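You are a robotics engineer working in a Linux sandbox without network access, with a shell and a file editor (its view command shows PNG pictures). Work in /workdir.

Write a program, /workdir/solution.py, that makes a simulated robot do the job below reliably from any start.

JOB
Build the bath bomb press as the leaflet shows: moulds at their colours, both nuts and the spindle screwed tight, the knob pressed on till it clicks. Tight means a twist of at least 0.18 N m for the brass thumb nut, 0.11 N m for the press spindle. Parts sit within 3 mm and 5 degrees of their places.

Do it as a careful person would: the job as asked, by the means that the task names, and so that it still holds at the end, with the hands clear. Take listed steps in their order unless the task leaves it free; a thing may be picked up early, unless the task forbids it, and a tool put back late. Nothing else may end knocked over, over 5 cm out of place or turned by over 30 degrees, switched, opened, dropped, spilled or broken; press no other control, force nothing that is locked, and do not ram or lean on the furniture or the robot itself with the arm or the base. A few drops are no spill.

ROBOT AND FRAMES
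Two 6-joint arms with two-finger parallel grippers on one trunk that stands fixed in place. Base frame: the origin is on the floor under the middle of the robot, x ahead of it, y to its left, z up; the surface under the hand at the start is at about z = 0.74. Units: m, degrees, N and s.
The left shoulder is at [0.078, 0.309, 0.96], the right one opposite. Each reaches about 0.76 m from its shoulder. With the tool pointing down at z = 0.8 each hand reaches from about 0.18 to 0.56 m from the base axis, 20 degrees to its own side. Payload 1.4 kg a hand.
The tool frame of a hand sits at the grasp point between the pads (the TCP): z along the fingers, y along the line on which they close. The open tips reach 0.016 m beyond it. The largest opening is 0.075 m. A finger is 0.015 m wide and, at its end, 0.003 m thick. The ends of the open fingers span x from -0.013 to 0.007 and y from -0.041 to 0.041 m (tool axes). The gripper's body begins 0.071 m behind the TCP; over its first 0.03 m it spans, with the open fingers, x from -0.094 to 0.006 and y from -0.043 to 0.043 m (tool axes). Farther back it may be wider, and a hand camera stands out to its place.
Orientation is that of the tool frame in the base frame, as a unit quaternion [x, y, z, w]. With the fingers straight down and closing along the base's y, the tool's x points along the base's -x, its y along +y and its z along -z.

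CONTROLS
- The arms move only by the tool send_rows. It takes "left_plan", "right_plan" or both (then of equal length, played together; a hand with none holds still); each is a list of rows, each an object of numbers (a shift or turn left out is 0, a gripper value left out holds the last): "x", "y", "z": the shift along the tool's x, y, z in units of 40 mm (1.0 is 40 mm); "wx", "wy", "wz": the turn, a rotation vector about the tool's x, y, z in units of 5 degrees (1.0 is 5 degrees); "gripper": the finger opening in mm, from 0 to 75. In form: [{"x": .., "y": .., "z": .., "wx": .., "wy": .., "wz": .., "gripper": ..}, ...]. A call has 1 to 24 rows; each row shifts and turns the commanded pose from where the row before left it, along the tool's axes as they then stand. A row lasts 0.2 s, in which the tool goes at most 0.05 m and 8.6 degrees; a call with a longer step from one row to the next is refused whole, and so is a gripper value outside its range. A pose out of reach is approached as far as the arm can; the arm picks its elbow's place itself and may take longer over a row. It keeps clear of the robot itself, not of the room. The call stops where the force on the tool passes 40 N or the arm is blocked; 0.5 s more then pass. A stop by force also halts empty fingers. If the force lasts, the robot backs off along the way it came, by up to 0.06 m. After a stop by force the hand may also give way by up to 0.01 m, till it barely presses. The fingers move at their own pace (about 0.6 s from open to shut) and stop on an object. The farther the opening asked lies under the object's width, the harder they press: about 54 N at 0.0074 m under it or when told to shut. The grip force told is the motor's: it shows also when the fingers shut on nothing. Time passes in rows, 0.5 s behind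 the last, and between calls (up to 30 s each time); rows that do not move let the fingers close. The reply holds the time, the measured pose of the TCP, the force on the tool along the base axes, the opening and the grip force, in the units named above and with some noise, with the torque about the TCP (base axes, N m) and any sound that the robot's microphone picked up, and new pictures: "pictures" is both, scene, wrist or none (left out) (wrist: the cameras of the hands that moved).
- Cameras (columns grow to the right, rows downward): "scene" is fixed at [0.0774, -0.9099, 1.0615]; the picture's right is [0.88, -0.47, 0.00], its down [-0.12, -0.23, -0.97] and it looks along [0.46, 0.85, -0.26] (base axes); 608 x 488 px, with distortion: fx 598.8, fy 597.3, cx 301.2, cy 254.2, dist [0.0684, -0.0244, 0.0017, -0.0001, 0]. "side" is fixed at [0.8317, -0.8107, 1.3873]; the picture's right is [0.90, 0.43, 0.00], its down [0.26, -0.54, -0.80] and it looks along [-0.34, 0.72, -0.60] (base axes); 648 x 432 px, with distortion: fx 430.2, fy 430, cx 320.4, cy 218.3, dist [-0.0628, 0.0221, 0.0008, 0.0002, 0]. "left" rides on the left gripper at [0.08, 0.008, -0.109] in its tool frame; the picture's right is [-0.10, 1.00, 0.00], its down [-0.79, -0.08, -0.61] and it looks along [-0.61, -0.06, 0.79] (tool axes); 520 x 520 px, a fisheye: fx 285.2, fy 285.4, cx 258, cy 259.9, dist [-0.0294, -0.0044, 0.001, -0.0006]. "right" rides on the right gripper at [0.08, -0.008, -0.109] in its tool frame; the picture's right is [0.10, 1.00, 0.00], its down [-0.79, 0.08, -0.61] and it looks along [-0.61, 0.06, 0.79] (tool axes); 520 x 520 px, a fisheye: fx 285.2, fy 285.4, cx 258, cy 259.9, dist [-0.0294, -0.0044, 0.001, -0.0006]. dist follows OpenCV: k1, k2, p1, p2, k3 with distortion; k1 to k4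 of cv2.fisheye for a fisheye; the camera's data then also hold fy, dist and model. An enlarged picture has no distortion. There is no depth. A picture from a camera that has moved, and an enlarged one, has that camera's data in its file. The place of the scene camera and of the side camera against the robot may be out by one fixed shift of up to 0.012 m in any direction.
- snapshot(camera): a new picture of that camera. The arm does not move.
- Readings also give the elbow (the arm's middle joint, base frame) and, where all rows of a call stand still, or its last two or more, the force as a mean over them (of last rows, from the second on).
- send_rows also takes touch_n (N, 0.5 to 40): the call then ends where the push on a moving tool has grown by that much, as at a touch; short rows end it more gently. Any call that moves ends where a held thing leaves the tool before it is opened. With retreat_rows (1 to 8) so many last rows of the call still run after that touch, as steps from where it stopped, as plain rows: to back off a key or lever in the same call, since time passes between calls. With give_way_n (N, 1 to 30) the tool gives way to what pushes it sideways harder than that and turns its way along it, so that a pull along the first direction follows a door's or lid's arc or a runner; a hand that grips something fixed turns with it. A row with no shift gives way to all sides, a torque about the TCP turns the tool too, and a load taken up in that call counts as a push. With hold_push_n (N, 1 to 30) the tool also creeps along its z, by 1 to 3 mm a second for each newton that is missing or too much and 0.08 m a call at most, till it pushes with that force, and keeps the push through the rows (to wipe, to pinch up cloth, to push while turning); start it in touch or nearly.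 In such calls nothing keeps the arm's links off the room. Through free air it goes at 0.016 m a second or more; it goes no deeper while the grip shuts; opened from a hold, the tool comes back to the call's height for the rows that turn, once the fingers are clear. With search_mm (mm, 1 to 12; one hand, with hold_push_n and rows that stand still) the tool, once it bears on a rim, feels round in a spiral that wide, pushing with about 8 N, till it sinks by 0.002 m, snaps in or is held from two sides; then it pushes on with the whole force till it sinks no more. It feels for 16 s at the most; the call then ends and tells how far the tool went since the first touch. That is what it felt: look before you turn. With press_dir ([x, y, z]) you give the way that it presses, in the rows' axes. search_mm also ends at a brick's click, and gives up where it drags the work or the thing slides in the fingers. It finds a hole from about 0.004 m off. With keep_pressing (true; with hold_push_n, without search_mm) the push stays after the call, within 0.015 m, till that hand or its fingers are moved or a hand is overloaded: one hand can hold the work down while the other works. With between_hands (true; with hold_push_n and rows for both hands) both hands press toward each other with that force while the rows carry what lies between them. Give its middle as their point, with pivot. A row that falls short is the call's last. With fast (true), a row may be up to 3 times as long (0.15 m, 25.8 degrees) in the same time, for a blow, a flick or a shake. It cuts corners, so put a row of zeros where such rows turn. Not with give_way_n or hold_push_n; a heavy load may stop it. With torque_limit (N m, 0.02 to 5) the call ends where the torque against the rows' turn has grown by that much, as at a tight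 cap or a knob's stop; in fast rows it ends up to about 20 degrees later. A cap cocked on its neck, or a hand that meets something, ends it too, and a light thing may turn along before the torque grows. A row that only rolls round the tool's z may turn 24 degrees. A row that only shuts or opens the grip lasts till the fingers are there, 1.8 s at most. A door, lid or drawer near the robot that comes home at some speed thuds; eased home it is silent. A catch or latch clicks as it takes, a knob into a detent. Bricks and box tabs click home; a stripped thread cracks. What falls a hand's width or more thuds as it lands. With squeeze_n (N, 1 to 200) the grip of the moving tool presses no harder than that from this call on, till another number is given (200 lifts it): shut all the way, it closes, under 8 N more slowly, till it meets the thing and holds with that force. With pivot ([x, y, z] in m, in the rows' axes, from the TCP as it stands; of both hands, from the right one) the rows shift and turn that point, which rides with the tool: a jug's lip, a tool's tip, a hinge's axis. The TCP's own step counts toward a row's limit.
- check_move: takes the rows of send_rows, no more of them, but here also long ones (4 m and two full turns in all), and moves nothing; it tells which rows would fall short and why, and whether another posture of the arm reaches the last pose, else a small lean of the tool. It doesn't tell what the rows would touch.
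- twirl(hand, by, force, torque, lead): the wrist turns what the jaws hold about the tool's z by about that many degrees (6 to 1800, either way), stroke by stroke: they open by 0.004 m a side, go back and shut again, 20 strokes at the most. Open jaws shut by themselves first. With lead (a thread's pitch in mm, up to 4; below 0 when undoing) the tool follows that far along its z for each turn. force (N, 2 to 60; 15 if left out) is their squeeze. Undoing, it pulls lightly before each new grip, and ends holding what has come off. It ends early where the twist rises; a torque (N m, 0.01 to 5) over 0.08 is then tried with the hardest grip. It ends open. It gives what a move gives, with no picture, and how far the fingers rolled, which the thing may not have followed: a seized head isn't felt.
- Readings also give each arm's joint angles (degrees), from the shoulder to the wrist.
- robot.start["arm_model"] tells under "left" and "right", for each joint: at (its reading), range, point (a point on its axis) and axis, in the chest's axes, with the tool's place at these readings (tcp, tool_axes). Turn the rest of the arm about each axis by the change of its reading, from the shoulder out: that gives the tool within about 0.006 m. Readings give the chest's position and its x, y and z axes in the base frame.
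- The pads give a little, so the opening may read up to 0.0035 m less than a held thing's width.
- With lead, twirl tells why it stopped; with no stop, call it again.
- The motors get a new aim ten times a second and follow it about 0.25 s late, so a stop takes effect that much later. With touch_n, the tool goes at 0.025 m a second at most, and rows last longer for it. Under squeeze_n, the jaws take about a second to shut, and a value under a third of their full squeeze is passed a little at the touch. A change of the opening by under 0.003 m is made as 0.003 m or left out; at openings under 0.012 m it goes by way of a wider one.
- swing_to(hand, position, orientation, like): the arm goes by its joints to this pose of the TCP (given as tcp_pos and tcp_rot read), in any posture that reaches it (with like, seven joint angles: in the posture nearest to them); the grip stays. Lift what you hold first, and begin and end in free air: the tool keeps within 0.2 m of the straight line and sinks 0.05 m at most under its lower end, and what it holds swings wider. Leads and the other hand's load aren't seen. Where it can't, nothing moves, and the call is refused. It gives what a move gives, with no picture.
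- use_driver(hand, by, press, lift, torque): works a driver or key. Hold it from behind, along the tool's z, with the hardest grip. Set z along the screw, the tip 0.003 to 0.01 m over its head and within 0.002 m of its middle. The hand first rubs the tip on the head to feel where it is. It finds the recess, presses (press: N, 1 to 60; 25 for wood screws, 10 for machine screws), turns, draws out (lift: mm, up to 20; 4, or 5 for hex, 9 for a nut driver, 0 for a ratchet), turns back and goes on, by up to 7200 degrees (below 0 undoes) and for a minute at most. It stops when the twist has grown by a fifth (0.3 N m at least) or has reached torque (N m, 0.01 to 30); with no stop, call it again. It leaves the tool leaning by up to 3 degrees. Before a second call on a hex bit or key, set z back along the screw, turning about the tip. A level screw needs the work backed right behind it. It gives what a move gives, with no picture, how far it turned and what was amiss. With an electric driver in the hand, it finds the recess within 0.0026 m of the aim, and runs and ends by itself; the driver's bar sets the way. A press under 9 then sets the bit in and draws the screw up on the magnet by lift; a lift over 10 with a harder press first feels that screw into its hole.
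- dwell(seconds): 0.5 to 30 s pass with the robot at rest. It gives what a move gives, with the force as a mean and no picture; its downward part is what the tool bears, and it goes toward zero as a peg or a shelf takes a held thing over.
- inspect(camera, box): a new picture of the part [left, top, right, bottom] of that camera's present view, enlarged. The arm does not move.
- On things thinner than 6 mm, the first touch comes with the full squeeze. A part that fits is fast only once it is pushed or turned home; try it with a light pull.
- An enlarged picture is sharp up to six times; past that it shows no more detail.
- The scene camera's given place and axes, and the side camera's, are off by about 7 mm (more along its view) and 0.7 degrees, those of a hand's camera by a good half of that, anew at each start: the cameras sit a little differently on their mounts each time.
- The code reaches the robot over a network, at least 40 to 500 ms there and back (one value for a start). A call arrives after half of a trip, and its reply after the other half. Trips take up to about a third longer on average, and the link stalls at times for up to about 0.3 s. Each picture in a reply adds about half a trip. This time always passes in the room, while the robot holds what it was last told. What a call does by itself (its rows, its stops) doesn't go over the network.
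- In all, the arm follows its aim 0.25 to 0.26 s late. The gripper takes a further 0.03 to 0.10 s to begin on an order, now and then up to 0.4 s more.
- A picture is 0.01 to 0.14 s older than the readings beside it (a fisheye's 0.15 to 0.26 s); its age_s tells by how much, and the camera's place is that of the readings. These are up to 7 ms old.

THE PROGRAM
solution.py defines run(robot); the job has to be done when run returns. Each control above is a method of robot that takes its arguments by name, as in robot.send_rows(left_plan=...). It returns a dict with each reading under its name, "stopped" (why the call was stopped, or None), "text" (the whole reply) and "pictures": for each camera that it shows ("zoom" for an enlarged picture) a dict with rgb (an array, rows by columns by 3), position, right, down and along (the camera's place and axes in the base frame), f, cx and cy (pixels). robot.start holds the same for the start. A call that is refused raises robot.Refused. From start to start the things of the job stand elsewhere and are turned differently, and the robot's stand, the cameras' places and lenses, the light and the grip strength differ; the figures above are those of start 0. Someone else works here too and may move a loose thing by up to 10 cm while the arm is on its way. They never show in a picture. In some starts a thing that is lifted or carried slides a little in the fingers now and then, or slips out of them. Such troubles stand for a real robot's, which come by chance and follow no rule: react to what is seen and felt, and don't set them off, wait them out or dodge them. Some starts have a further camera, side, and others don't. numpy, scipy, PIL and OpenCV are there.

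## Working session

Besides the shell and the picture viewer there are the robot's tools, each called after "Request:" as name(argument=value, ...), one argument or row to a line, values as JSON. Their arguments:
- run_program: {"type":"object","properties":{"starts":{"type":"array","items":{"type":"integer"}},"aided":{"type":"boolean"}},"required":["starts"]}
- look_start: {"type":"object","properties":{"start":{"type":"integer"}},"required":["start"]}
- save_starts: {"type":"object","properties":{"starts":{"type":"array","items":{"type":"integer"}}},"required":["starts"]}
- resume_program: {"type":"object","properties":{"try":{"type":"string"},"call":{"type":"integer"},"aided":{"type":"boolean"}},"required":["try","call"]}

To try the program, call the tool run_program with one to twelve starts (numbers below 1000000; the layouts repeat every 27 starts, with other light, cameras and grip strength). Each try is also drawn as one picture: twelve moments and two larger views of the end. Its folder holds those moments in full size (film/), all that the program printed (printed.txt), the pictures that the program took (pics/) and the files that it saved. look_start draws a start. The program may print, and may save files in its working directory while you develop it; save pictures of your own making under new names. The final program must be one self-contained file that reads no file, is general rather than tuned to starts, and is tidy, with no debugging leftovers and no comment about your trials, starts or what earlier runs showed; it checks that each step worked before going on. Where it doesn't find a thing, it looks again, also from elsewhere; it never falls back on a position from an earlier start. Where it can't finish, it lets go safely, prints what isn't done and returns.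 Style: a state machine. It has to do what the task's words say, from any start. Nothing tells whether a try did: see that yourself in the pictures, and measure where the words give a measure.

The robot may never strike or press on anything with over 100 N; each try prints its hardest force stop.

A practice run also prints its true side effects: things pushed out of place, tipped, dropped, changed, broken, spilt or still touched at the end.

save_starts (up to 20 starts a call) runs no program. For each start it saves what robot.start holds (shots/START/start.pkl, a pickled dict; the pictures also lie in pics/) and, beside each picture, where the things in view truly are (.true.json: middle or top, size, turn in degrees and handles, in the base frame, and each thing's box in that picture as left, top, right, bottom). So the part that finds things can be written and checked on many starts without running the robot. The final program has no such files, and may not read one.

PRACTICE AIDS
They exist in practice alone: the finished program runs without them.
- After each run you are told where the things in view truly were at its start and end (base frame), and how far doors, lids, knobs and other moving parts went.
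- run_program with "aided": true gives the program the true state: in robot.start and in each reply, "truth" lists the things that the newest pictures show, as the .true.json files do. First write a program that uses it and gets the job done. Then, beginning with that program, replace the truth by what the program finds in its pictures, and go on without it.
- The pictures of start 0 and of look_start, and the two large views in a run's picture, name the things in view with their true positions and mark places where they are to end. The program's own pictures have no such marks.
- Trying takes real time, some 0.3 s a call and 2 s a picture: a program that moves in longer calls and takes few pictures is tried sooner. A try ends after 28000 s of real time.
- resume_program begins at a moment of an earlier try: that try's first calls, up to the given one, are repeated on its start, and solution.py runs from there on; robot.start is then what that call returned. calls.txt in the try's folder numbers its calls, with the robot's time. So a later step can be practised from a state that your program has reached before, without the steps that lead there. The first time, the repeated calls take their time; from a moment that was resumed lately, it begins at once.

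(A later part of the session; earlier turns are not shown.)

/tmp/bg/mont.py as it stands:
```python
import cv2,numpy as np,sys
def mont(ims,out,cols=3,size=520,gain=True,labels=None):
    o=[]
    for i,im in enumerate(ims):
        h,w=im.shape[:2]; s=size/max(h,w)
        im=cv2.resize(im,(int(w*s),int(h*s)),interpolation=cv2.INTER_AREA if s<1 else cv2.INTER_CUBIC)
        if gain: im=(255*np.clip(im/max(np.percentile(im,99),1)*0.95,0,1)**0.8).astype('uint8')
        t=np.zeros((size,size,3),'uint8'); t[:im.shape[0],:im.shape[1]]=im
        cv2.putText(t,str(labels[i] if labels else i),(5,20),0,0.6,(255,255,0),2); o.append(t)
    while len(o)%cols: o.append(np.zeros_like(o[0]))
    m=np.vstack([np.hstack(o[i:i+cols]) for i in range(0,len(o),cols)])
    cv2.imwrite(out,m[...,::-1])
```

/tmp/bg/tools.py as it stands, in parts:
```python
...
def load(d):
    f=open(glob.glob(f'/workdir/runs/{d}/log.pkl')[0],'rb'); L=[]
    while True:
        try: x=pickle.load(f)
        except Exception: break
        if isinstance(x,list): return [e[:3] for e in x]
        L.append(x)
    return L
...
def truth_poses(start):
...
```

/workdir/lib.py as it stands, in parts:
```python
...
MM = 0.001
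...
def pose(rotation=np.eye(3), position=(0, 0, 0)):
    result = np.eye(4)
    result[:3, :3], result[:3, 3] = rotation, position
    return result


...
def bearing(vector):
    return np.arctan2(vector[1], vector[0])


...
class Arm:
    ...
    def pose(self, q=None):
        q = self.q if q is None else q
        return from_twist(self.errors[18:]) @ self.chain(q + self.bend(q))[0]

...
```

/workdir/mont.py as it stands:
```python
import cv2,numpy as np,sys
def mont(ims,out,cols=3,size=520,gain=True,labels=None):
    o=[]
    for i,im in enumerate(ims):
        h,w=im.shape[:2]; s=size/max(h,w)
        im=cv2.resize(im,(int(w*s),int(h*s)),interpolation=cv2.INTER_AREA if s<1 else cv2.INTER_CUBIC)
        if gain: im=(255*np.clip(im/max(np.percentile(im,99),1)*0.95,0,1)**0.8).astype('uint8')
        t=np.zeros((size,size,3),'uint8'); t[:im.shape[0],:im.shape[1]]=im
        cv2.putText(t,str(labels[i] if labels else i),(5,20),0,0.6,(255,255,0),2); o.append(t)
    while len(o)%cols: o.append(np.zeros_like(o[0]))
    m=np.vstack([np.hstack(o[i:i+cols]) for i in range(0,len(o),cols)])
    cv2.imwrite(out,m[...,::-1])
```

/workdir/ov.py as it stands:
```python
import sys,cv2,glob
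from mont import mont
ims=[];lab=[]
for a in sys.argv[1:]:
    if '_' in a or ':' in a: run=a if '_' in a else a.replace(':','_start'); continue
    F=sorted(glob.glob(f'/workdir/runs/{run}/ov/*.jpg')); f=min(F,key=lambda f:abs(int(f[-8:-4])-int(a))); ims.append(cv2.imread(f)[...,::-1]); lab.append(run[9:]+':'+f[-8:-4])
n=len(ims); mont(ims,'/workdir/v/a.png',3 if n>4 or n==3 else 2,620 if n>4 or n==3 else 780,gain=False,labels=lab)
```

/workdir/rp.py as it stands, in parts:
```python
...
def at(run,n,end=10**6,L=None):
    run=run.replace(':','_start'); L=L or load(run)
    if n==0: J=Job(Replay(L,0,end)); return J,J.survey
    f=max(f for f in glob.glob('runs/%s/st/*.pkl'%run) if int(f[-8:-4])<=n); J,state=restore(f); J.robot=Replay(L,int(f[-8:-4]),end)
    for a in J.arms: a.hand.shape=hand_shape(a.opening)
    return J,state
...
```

View /workdir/v/a.png

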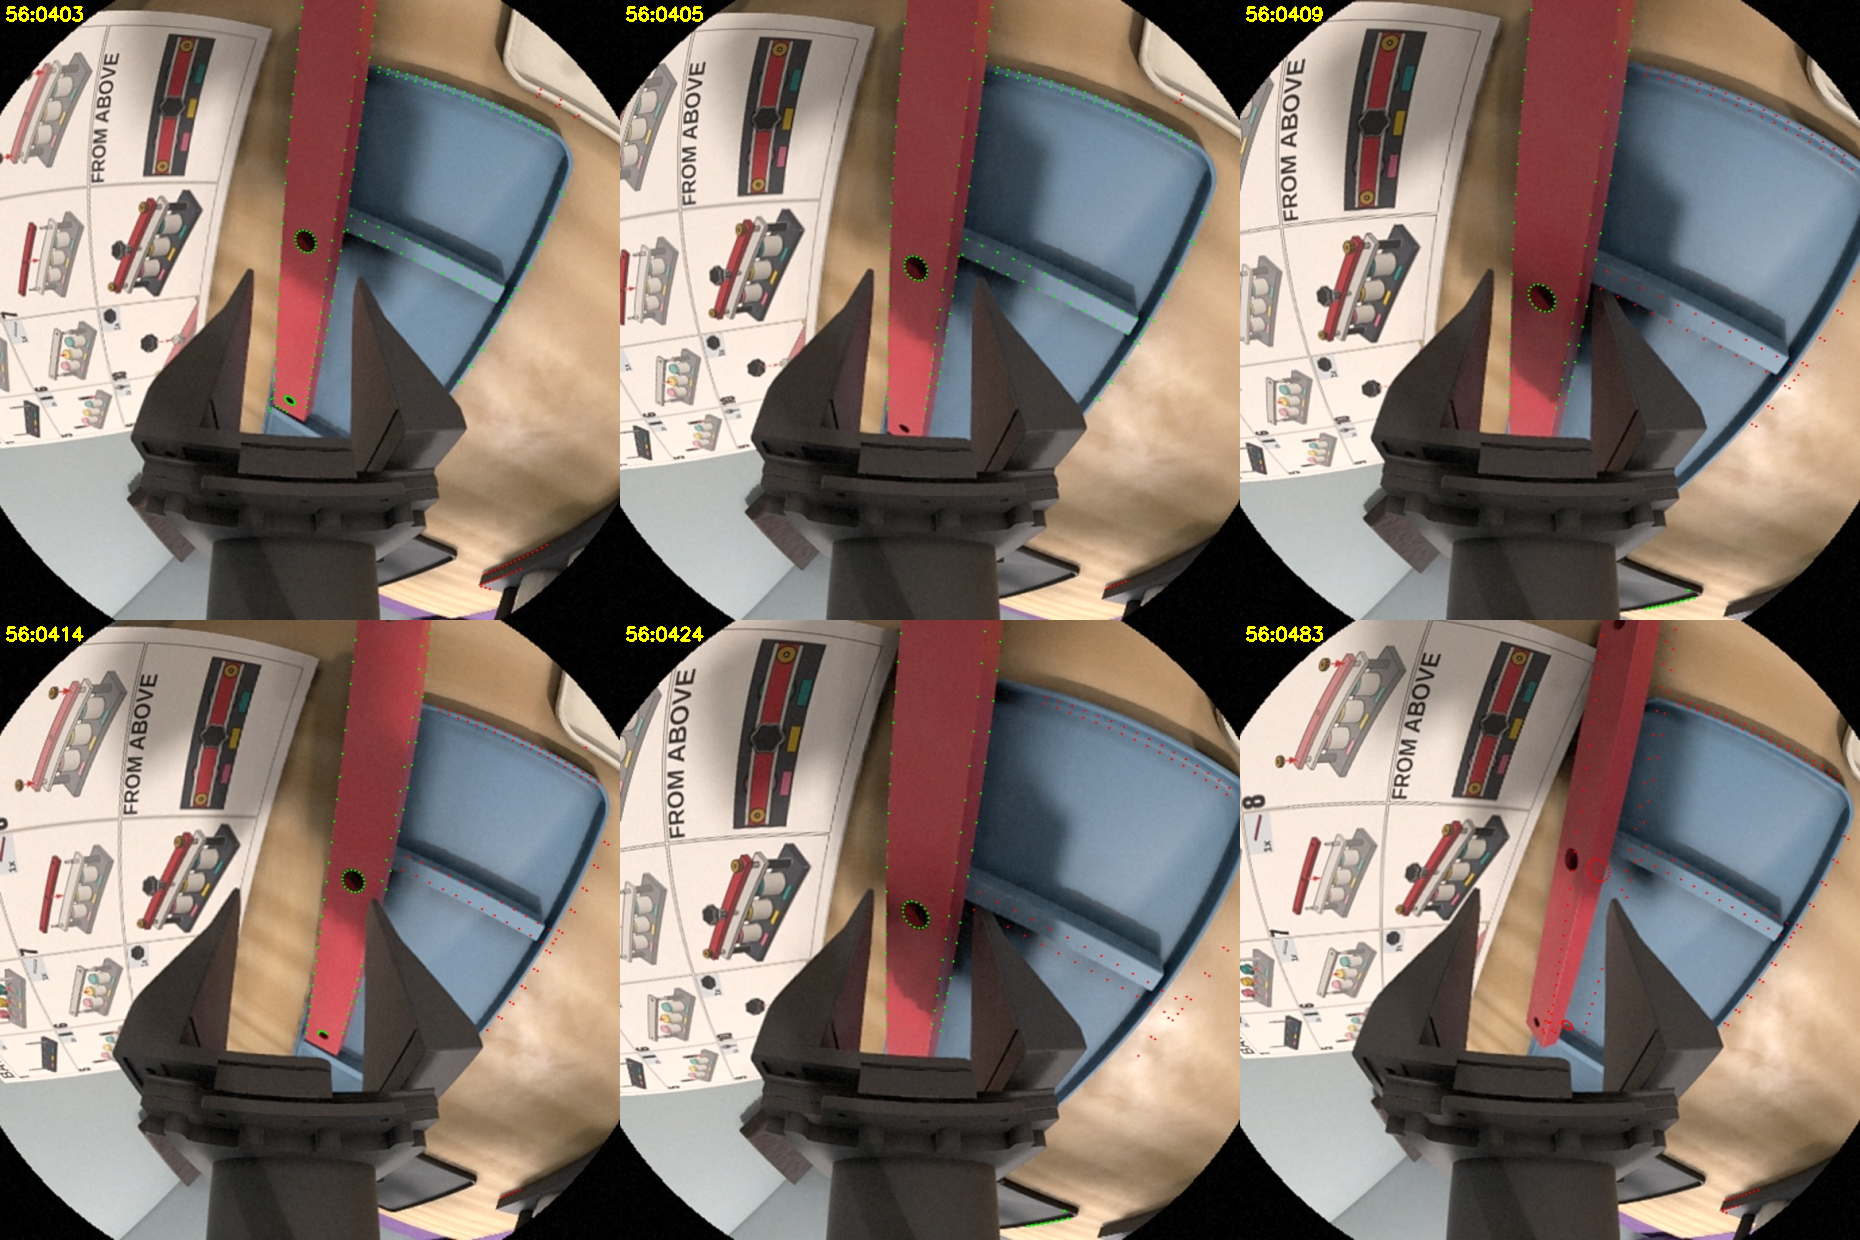

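```bash
cd /workdir && cat runs/023_start55/notes.txt | awk '($1>=575 && $1<=640) || $1>=728' | grep -v "turned\|== screw\|== rewind\|twist" | cut -c1-220 | head -190
```

```text
 580  876 == release nut right
 583  878     look r base:0.83 nut:0.82
 583  878   sits [ 1.11 -0.15 -0.65] 2.3
 583  878 == tick_off nut right
 583  878   ticked [   0.79 -136.99  109.42]
 583  878 == choose nut right
 583  878   sits [ 165.86 -531.39 -126.26] 0.9
 583  878   sits [ 165.86 -531.39 -126.26] 0.9
 583  878 == plan nut right
 583  878   plan right False 1.5 0.0 [ 0.  0. -1.] [ 469.68 -391.1   744.58] [ 0.01 -0.    1.  ]
 583  878 == grasp nut right
 583  878   route right 0.94 0.0
 585  888     look r nut:0.66 cream:0.80
 585  888   at grasp [ -4.     1.99 -51.34   0.03  -0.5    0.47]
 587  890     look r nut:0.66
 587  890   at grasp [  1.01   0.49 -28.62  -0.4    0.09  -0.21]
 589  892     look r nut:0.47
 589  892 TROUBLE the nut is not where it was
 589  892 == recover nut right
 592  896   shifted nut [ 1.21 -0.41 -1.62 -0.79 -1.73  0.12] 0.69 0.78
 592  896     look r nut:0.78
 592  896 == choose nut right
 592  896   sits [ 167.05 -531.8  -127.87] 1.1
 592  896   sits [ 167.05 -531.8  -127.87] 1.1
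 592  896 == plan nut right
 592  896   plan right False 1.42 0.05 [ 0.09  0.   -1.  ] [ 470.87 -391.51  742.96] [-0.02  0.01  1.  ]
 592  896 == grasp nut right
 592  896   route right 0.815 0.0
 594  904     look r nut:0.77 cream:0.79
 594  904   at grasp [  2.12  -1.33 -45.99   0.33   0.03   0.02]
 596  906     look r nut:0.77
 596  906   at grasp [ -0.69   0.09 -29.15   0.24  -0.42   0.2 ]
 598  908     look r nut:0.68
 598  908   at grasp [-1.03  1.58 -0.04  0.22 -0.59 -0.11]
 599  909   took nut 27.8
 601  910     look r nut:0.84
 601  910   in hand [0.5  0.01 0.25 0.01 0.11 0.11]
 601  910 == set_down nut right
 601  910   stage [400.   0. 740.] [0. 0. 1.] [0. 0. 1.]
 601  910   route right 0.82 0.0
 604  918     look r nut:0.84
 606  922   set down [-0.05  0.14 -2.31  0.28  0.03 -0.21]
 609  924     look r nut:0.74
 609  924 == choose nut right
 609  924   sits [ 101.54 -139.57 -129.95] 0.7
 609  924   sits [ 101.54 -139.57 -129.95] 0.7
 609  924 == plan nut right
 609  924   plan left True 1.2 0.3 [ 0.  0. -1.] [400.42  -0.2  737.6 ] [0.   0.02 1.  ]
 609  924 == grasp nut left
 609  924   route right 0.97 0.0
 610  932   route left 0.969 0.0
 612  936     look l nut:0.87
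 612  936   at grasp [  0.49  -1.49 -49.99   1.33  -0.12   0.01]
 614  938     look l nut:0.86
 614  938   at grasp [  0.31   0.14 -26.07   0.55  -0.82  -0.12]
 616  940     look l nut:0.81
 616  940   at grasp [-1.16  0.84 -2.48 -0.24 -0.49  0.01]
 618  942     look l nut:0.84
 618  942   at grasp [ 0.92 -0.42  0.07  0.14 -0.27  0.03]
 619  943   took nut 28.4
 621  945     look l nut:0.85
 621  945   in hand [-0.82  0.   -0.32 -0.    0.53 -0.03]
 621  945 == bring nut left
 621  945   route left 0.94 0.0
 622  947   stopped: stopped in row 4 (left hand): the held thing left the tool; the commanded pose is now the measured one
 622  947 TROUBLE a part has slipped out of the fingers
 622  947 == recover nut left
 625  950     look l nut:0.21
 625  950   lost nut [389.58   8.74 838.24]
 625  950 == choose nut left
 625  950 == search nut left
 625  950   route left 0.909 -1.8
 627  957     look l 
 627  957   route left 0.814 0.0
 629  960     look l 
 629  960   found nut 0.83 [385.66  -0.05 752.39] [-0.98 -0.18  0.  ]
 629  960   unsure
 629  960 == choose nut left
 629  960   sits [  86.81 -139.17 -115.37] 89.9
 629  960   sits [  86.81 -139.17 -115.37] 89.9
 629  960 == plan nut left
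 629  960   plan left False 0.01 1.0 [0.98 0.   0.17] [385.66  -0.05 752.39] [-0.98 -0.18  0.  ]
 629  960 == grasp nut left
 629  960   route left 0.815 0.0
 631  971   shifted cream tray [-0.23  2.    0.07 -0.09 -0.23 -1.23] 0.61 0.74
 631  971     look l cream:0.74 nut:0.89
 631  971   at grasp [ -1.71   0.8  -50.2   -0.12  -0.4   -0.54]
 633  973     look l bar:0.39 nut:0.92
 633  973   at grasp [  0.7    0.9  -24.68  -0.42   0.49  -0.07]
 635  975     look l nut:0.87
 635  975   at grasp [-1.81 -1.69 -4.15  0.23  0.06  0.14]
 637  976     look l nut:0.84
 637  976   at grasp [ 1.39  1.41  2.93 -0.27  0.21  0.06]
 639  978   shifted nut [ 0.02 -1.35 -0.41 -0.16  0.18 -0.01] 0.58 0.92
 639  978     look l nut:0.92
 639  978   at grasp [ 0.06 -0.88 -0.26  0.15  0.18 -0.03]
 640  979   took nut 27.8
 730 1140     look l base:0.89 nut:0.80
 730 1140   sits [ 0.58 -0.55 -0.62] 2.3
 730 1140 == tick_off nut left
 730 1140   ticked [  0.55 136.82 109.4 ]
 730 1140 == choose nut left
 730 1140   sits [ 278.16 -606.54  -96.6 ] 0.7
 730 1140   sits [ 278.16 -606.54  -96.6 ] 0.7
 730 1140 == plan spindle left
 730 1140   plan right True 1.15 0.35 [-0.57  0.   -0.82] [ 585.43 -601.46  741.89] [ 0. -0.  1.]
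 730 1140 == grasp spindle right
 730 1140   route left 0.97 0.0
 731 1145   route right 0.971 0.0
 733 1149     look r cream:0.59 spind:0.76
 733 1149   at grasp [ -5.01   4.95 -50.49  -0.51  -0.11   0.04]
 735 1151     look r spind:0.73
 735 1151   at grasp [ -1.15  -0.68 -27.79   0.22  -0.56   0.08]
 737 1153   shifted spindle [ 1.08  2.6  -0.25  0.02  0.06  0.07] 0.33 0.7
 737 1153     look r spind:0.70
 737 1153   at grasp [-0.19 -2.53 -0.49  0.24 -0.02 -0.03]
 739 1154     look r spind:0.69
 739 1154   at grasp [ 1.33 -0.02  0.32 -0.2   0.31 -0.14]
 740 1155   took spindle 26.7
 742 1157     look r spind:0.73
 742 1157   in hand [-1.42  0.09 -0.22  0.27 -0.3   0.17]
 742 1157 == bring spindle right
 742 1157   route right 0.97 0.0
 743 1160   stopped: stopped in row 5 (right hand): the held thing left the tool; the commanded pose is now the measured one
 743 1160 TROUBLE a part has slipped out of the fingers
 743 1160 == recover spindle right
 744 1160     look r spind:0.14
 744 1160   lost spindle [ 563.19 -584.65  882.85]
 744 1160 == choose spindle right
 744 1160 == search spindle right
 744 1160   route right 0.936 0.0
 746 1165     look r 
 746 1165   route right 0.815 0.0
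 749 1173     look r 
 749 1173   found spindle 0.6 [ 503.24 -463.54  755.48] [ 1.  -0.1  0. ]
 749 1173   unsure
 749 1173   route right 0.828 0.0
 751 1186     look r 
 751 1186   route right 0.833 0.0
 754 1194     look r 
 754 1194   unsure spindle 0.54 [ 575. -452.  752.] spindle 0.53 [ 563. -454.  745.] spindle 0.53 [ 550. -456.  746.]
 754 1194   route right 0.834 0.0
 756 1210     look r 
 756 1210   route right 0.873 0.0
 758 1214     look r 
 758 1214   found spindle 0.7 [ 524.48 -676.74  787.75] [ 0.29 -0.65 -0.71]
 758 1214   unsure
 758 1214   route right 0.874 0.0
 760 1229     look r 
 760 1229   route right 0.852 0.0
 762 1232     look r 
 762 1232   unsure spindle 0.55 [ 500. -699.  789.] spindle 0.53 [ 500. -694.  788.] spindle 0.52 [ 513. -688.  787.]
 762 1232   route right 0.823 0.0
 764 1245     look r 
 764 1245   route right 0.833 0.0
 766 1250     look r 
 766 1250   found spindle 0.67 [ 539.85 -516.56  755.09] [-0.02  1.    0.  ]
 766 1250   unsure
 766 1250   route right 0.834 0.0
 769 1268     look r 
 769 1268   route right 0.833 0.0
 772 1275     look r knob:0.27
 772 1275   unsure spindle 0.55 [ 566. -472.  786.] spindle 0.55 [ 543. -479.  760.] spindle 0.51 [ 546. -484.  753.]
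 772 1275   route right 0.852 0.0
 774 1298     look r 
 774 1298   route right 0.847 0.0
 776 1302     look r 
 776 1302   unsure spindle 0.60 [ 595. -516.  741.] spindle 0.59 [ 539. -493.  762.] spindle 0.55 [ 546. -455.  753.]
 776 1302   route right 0.86 0.0
 778 1321     look r 
 778 1321   route right 0.832 0.0
 780 1327     look r 
 780 1327   found spindle 0.73 [ 551.79 -342.66  747.53] [-0.01  0.93  0.37]
 780 1327   unsure
 780 1327   route right 0.832 0.0
 782 1345     look r 
 782 1345   route right 0.832 0.0
 785 1353     look r 
 785 1353   found spindle 0.71 [ 535.53 -476.17  758.59] [ 0.98 -0.2  -0.05]
 785 1353   unsure
 785 1353 == choose spindle right
 785 1353   sits [ 230.05 -480.82  -77.92] 93.3
 785 1353   sits [ 230.05 -480.82  -77.92] 93.3
 785 1353 == plan spindle right
 785 1353   plan right False -1.36 1.15 [-0.91  0.    0.42] [ 535.53 -476.17  758.59] [ 0.98 -0.2  -0.05]
 785 1353 == grasp spindle right
 785 1353   route right 0.86 0.0
 787 1378   shifted cream tray [-0.8  -1.11  0.11  0.39  0.14  0.95] 0.57 0.66
 787 1378     look r cream:0.66
 787 1378 TROUBLE the spindle is not where it was
```

```bash
cd /workdir && export OMP_NUM_THREADS=1; python ov.py 023:55 589 742 744 746 749 758; ls runs/023_start55; cat runs/023_start55/notes.txt | awk '$1>=787' | grep "found\|TROUBLE\|plan r\|plan l\|lost" | cut -c1-160 | head -40
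```

```text
calls.txt
film
film.png
log.pkl
notes.txt
ov
pics
printed.txt
solution.py
st
 787 1378 TROUBLE the spindle is not where it was
 790 1381   lost spindle [ 535.53 -476.17  758.59]
 795 1394   found spindle 0.73 [ 553.24 -281.84  794.15] [-0.   -0.64 -0.76]
 801 1422   found spindle 0.68 [ 580.65 -414.24  798.47] [-0.02 -0.06 -1.  ]
 801 1422   plan right False -1.34 1.7 [0.64 0.   0.77] [ 580.65 -414.24  798.47] [-0.02 -0.06 -1.  ]
 804 1450 TROUBLE the spindle is not where it was
 807 1453   lost spindle [ 580.65 -414.24  798.47]
 816 1488   found spindle 0.67 [ 507.64 -446.38  786.1 ] [-0.1  -0.72 -0.68]
 821 1510   found spindle 0.74 [ 561.71 -453.7   756.79] [ 0.05 -1.   -0.  ]
 821 1510   plan right False -0.57 1.25 [-1.    0.    0.09] [ 561.71 -453.7   756.79] [ 0.05 -1.   -0.  ]
 824 1531 TROUBLE the spindle is not where it was
 827 1534   lost spindle [ 561.71 -453.7   756.79]
 833 1549   found spindle 0.65 [ 553.85 -459.73  750.48] [ 0.59 -0.81 -0.  ]
 833 1549   plan right False -1.57 1.15 [-0.91  0.    0.42] [ 553.85 -459.73  750.48] [ 0.59 -0.81 -0.  ]
 835 1564 TROUBLE the spindle is not where it was
 838 1567   lost spindle [ 553.85 -459.73  750.48]
 847 1602   found spindle 0.69 [ 551.14 -341.51  744.94] [-0.02  0.93  0.38]
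 852 1625   found spindle 0.65 [303.9    1.42 835.84] [-0.16  0.02  0.99]
 855 1651 TROUBLE the spindle is not where it was
 858 1654   lost spindle [303.9    1.42 835.84]
 863 1667   found spindle 0.73 [ 551.26 -468.78  737.87] [0.05 0.01 1.  ]
 869 1714   found spindle 0.61 [ 545.14 -464.48  753.7 ] [ 0.75 -0.66 -0.05]
 869 1714   plan right False -1.46 1.15 [-0.91  0.    0.42] [ 545.14 -464.48  753.7 ] [ 0.75 -0.66 -0.05]
 871 1737 TROUBLE the spindle is not where it was
 874 1740   lost spindle [ 545.14 -464.48  753.7 ]
 886 1801   found spindle 0.67 [ 595.05 -515.    747.29] [-0.49  0.83  0.26]
 900 1881   found spindle 0.62 [ 525.83 -675.84  789.35] [ 0.28 -0.65 -0.71]
 913 1956   found spindle 0.74 [ 782.53 -192.1   804.31] [ 0.04  0.18 -0.98]
 915 1974   found spindle 0.62 [ 812.8  -166.67  780.01] [-0.78  0.45 -0.42]
 915 1974 TROUBLE the spindle is out of reach
 918 1982 TROUBLE the spindle is out of reach
 919 1982 TROUBLE the spindle is out of reach
 920 1982 TROUBLE the spindle is out of reach
```

View /workdir/v/a.png

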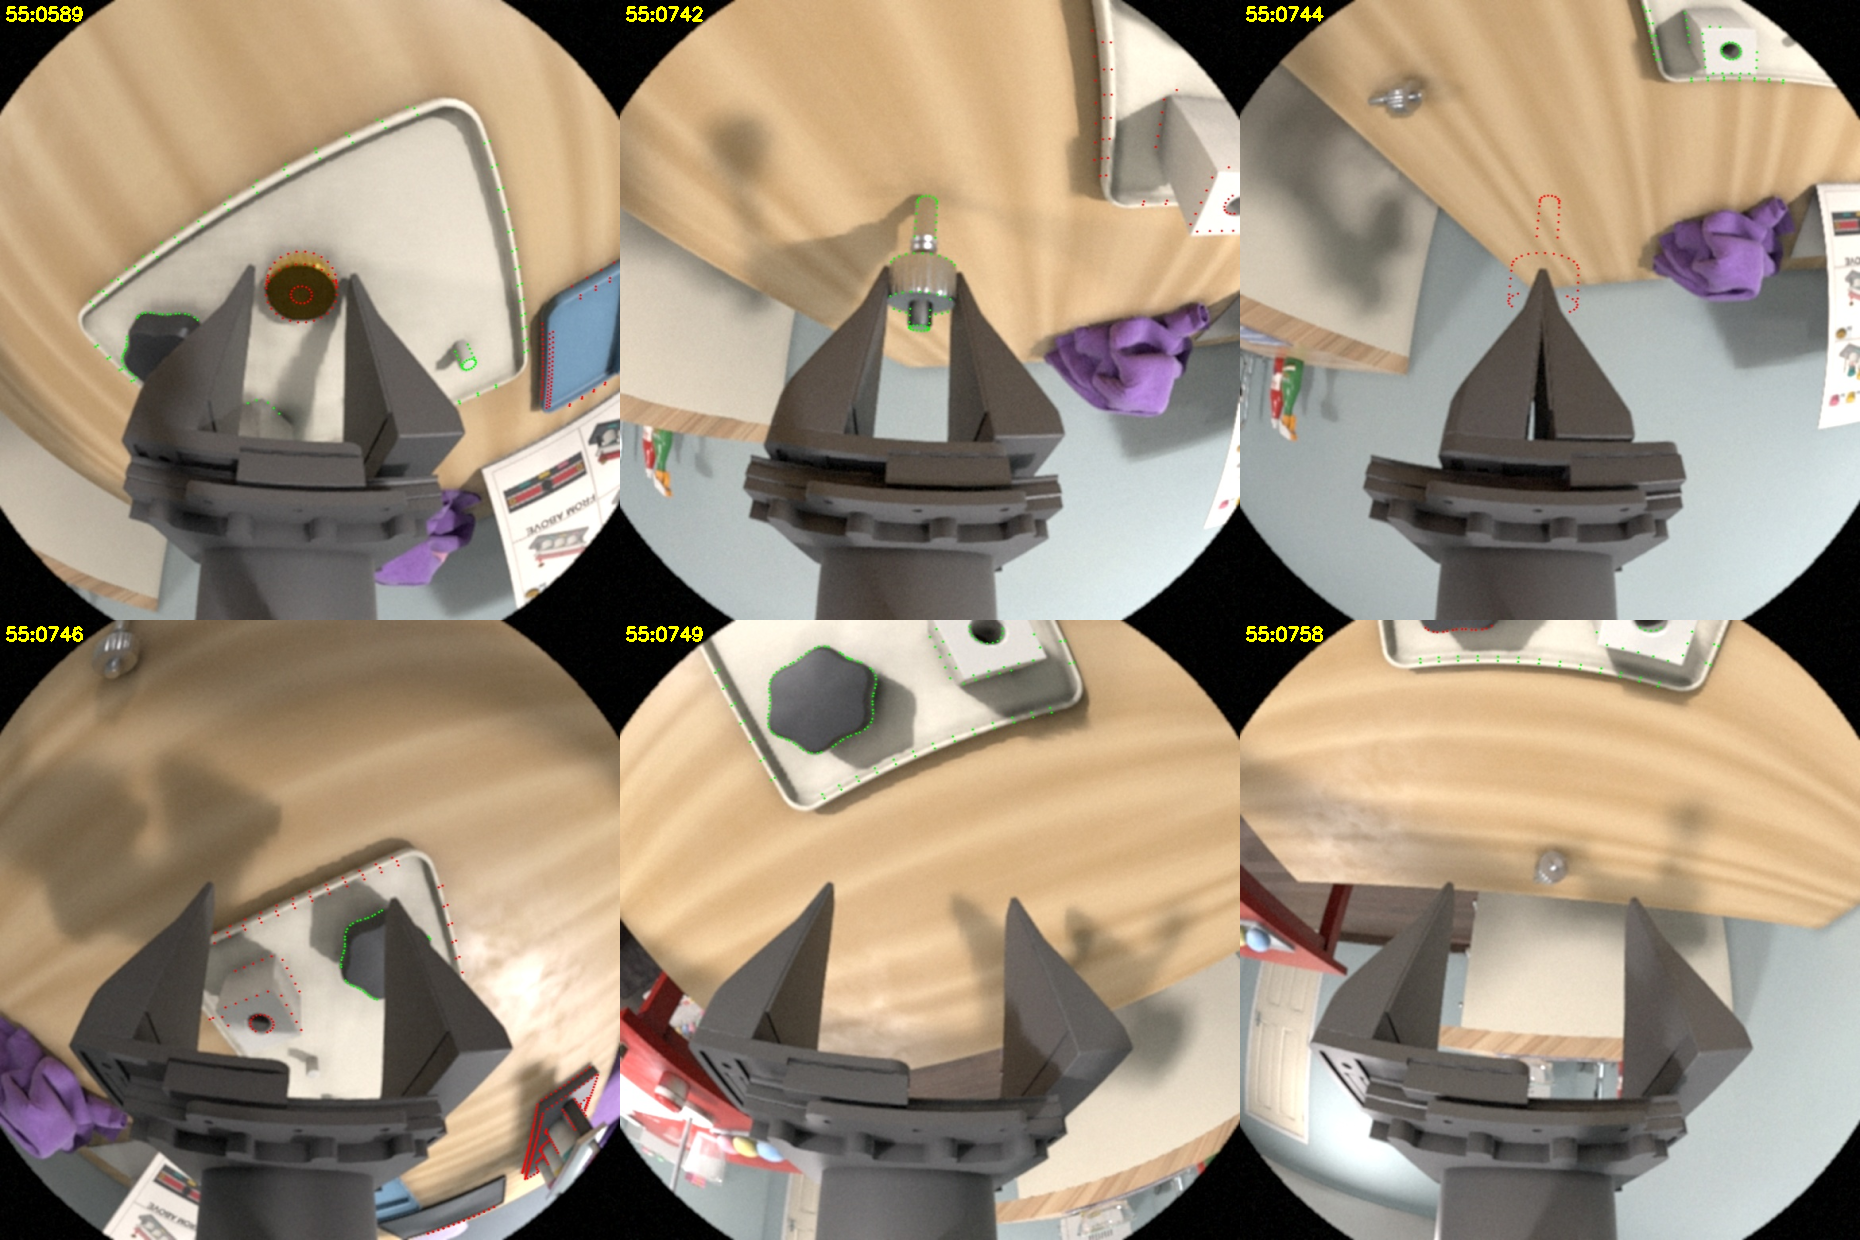

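```bash
cd /workdir && cat runs/023_start55/printed.txt | cut -c1-600; ls runs/023_start55/film; export OMP_NUM_THREADS=1; python ov.py 023:55 756 760 762 764 766 898 900 902 904
```

```text
Not done: spindle, knob
3996 s real, 1988 s; 220 teal upper mould: the teal upper mould sticks; 292 pink upper mould: the pink upper mould sticks; 408 plate: a part has slipped out of the fingers; 413 plate: the plate is not where it was; 589 nut: the nut is not where it was; 622 nut: a part has slipped out of the fingers; 743 spindle: a part has slipped out of the fingers; 787 spindle: the spindle is not where it was; 804 spindle: the spindle is not where it was; 824 spindle: the spindle is not where it was; 835 spindle: the spindle is not where it was; 855 spindle: the spindle is not where it was
00_0s.png
01_81s.png
02_120s.png
03_193s.png
04_305s.png
05_479s.png
06_658s.png
07_904s.png
08_1123s.png
09_1393s.png
10_1647s.png
11_1988s.png
```

View /workdir/v/a.png

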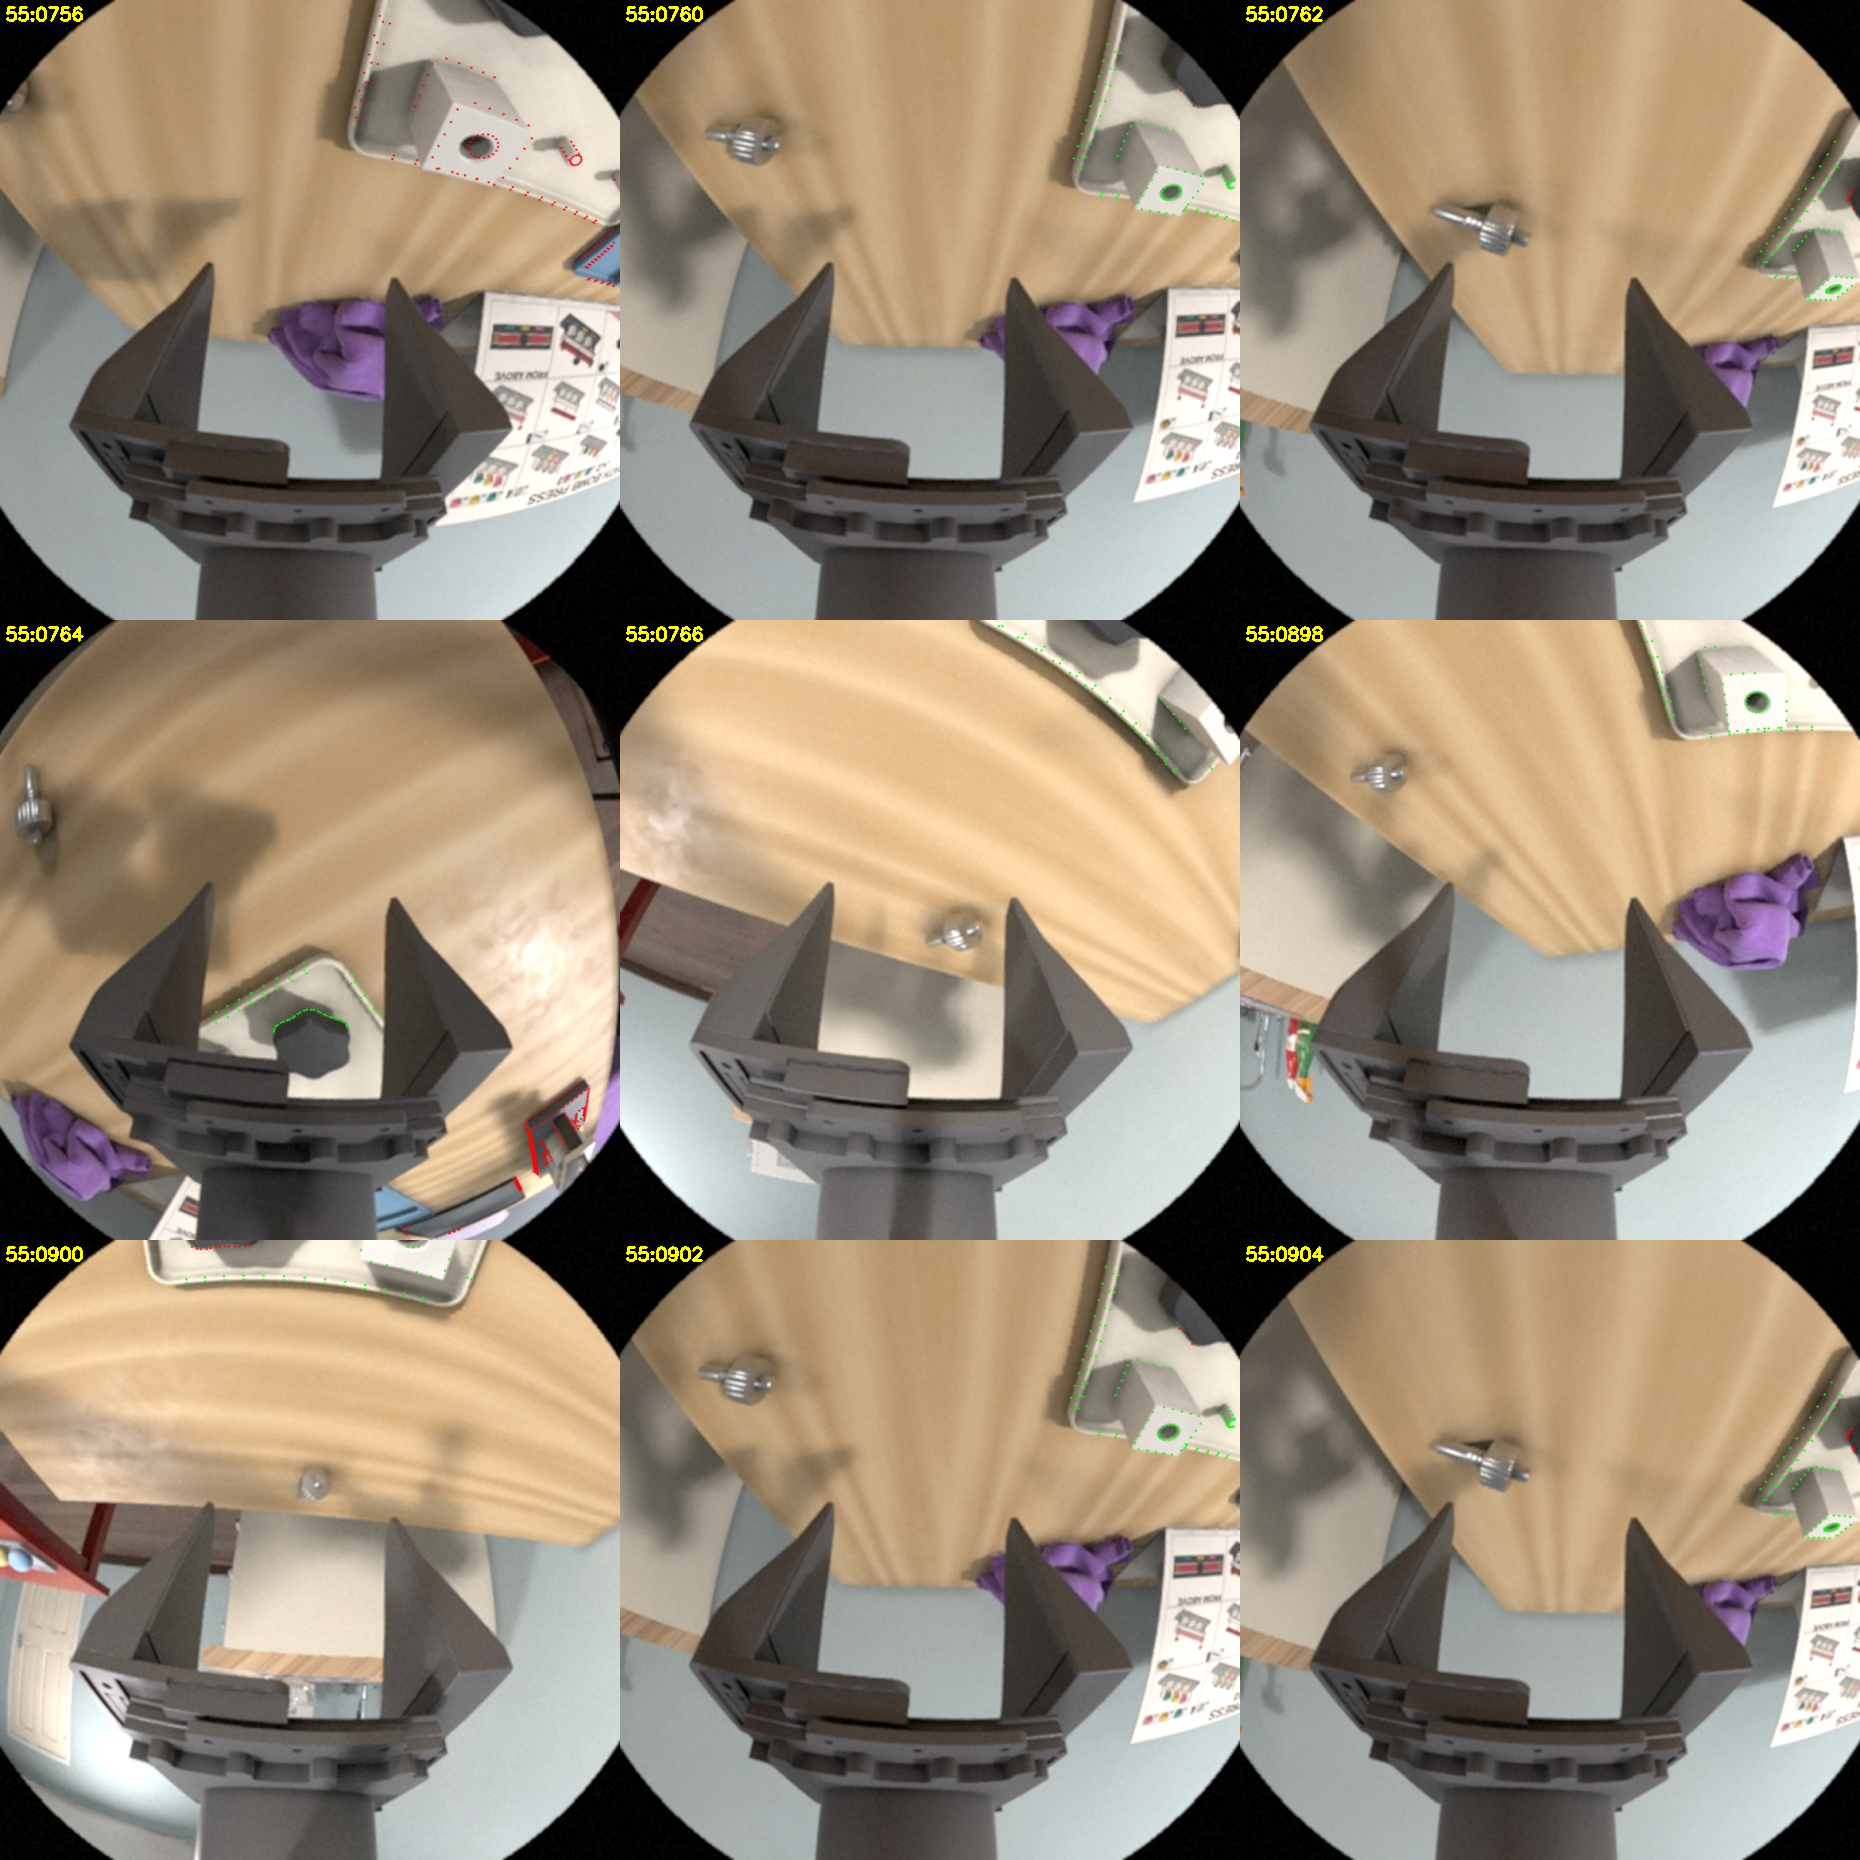

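```bash
cd /workdir && export OMP_NUM_THREADS=1; cat truth.py | head -30; cat > /tmp/d.py <<'E'
from rp import *
L=load('023_start68'); print(len(L)); T=truth_poses(68)
for k,p in T: print(k,p[:3,3]/MM,np.degrees(bearing(p[:,0])))
J,_=at('023:68',19,L=L)
for t in J.world.things: print(t.name,t.pose()[:3,3]/MM,np.degrees(bearing(t.pose()[:,0])))
J,_=at('023:68',271,L=L); print(J.base.local)
E
PYTHONPATH=. python /tmp/d.py
```

```text
import json,glob
def things(s):
    th={}
    for f in glob.glob(f'/workdir/shots/{s}/pics/*.true.json'):
        for t in json.load(open(f))['things']:
            th[(t['name'],tuple(t['centre']))]=t
    return [th[k] for k in sorted(th)]Traceback (most recent call last):
  File "/tmp/d.py", line 1, in <module>
    from rp import *
  File "/workdir/rp.py", line 1, in <module>
    import lib
  File "/workdir/lib.py", line 13, in <module>
    import cv2
ModuleNotFoundError: No module named 'cv2'
```

```bash
cd /workdir && export OMP_NUM_THREADS=1; echo $PYTHONPATH; cat > py <<'E'
#!/bin/bash
cd /workdir; OMP_NUM_THREADS=1 PYTHONPATH=/workdir:$PYTHONPATH exec python "$@"
E
chmod +x py; ./py /tmp/d.py
```

```text
443
base [474.49 -65.38 759.  ] -3.999999999999907
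nut [ 451. -356.  743.] 0.0
nut [ 480. -295.  744.] 0.0
sleeve [627. 417. 740.] 0.0
sleeve [629. 166. 744.] 0.0
sleeve [644. 272. 744.] 0.0
pink lower mould [461. 166. 744.] 0.0
pink upper mould [545. 250. 744.] 0.0
bar [657. -70. 756.] 0.0
tube [ 560. -300.  744.] 0.0
tube [ 609. -511.  740.] 0.0
teal lower mould [461. 250. 744.] 0.0
teal upper mould [545. 334. 744.] 0.0
plate [590. -70. 756.] 0.0
yellow lower mould [461. 334. 744.] 0.0
yellow upper mould [545. 166. 744.] 0.0
base [454.96 -65.61 759.  ] -3.7628123462970415
teal lower mould [440.33 250.02 743.04] 0.005189752424144913
yellow lower mould [439.72 334.61 744.12] 0.0030696337350592288
pink lower mould [440.42 165.46 743.26] 0.004363341421710099
sleeve [609.57 165.93 743.93] -0.00019354017405193838
sleeve [624.72 272.69 744.21] -0.0002447071745843803
sleeve [605.16 417.97 742.45] -0.00037368721938769723
teal upper mould [524.5  334.43 743.95] 0.0011017522262522599
yellow upper mould [525.97 165.32 742.12] 0.0028113272514354165
pink upper mould [525.05 250.08 742.81] 0.0016887382144047975
tube [ 542.3  -300.03  742.98] -0.0001226068162250069
tube [ 592.48 -512.15  740.  ] 3.20547372614984e-05
bar [638.76 -69.92 754.7 ] 0.1374435883560538
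nut [ 433.32 -356.66  741.75] -5.5205191351930914e-05
nut [ 461.54 -295.09  742.42] -3.777616701267901e-05
knob [ 482.29 -535.6   739.47] 39.99886257210273
cream tray [ 501.88 -370.7   740.74] 0.12521231092776983
plate [570.55 -70.19 754.77] 0.061220299428672624
blue tray [597.57 -69.52 741.21] 0.2137832953472492
black tray [522.89 248.02 742.97] 0.18917266674797634
spindle [ 544.16 -436.23  746.19] 0.12520522060370776
[[ 1.   -0.    0.    0.3 ]
 [ 0.    1.    0.    0.  ]
 [-0.   -0.    1.    0.76]
 [ 0.    0.    0.    1.  ]]
```

```bash
cd /workdir && cat runs/023_start68/notes.txt | grep -v "found\|route" | awk '$1>=18 && $1<=46' | cut -c1-170; timeout 500 ./py t43.py 023:68 right 271 "shift((0.3227,0.002,0.759))" 2>&1 | head -70
```

```text
  18   27     look l 
  18   27   unsure
  18   27   unsure
  18   27 missing []
  18   27 == choose base right
  18   27 == check_base base right
  18   27   base [454.96 -65.61 759.  ] -3.762812346297041
  18   27 == grasp_base base right
  18   27   post left 2.3
  18   27   post right 2.5
  20   62     look l base:0.81
  22   67     look r base:0.78
  24   70     look l base:0.81
  25   70     look r base:0.81
  27   74   shifted base [-0.89 -1.37 -0.17  0.12  0.02 -0.05] 0.69 0.84
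  27   74     look l base:0.84
  28   74     look r base:0.82
  29   76 == move_base base right
  36   90     look l base:0.84
  37   90     look r base:0.80
  37   90 == choose base right
  37   90 == check_base base right
  37   90   base [301.82   0.48 759.11] 0.4483007783169438
  37   90 == choose base right
  37   90   sits [140.05 326.06 -10.15] 1.2
  37   90 == plan teal lower mould right
  37   90   plan left True 1.45 0.05 [ 0.09  0.   -1.  ] [439.95 249.64 744.21] [ 0.02 -0.01  1.  ]
  37   90 == grasp teal lower mould left
  40  100     look l tlow:0.71 black:0.64
  40  100   at grasp [ -0.74   0.74 -48.86   0.32  -0.22  -0.57]
  42  102     look l tlow:0.73
  42  102   at grasp [  0.74  -0.39 -28.28  -0.03  -0.1    0.3 ]
  44  105     look l tlow:0.67
  44  105   at grasp [ 0.05 -0.69 -1.8   0.01  0.12  0.19]
  46  106     look l tlow:0.63
  46  106   at grasp [ 0.17 -0.72  1.33  0.07  0.23 -0.07]
```

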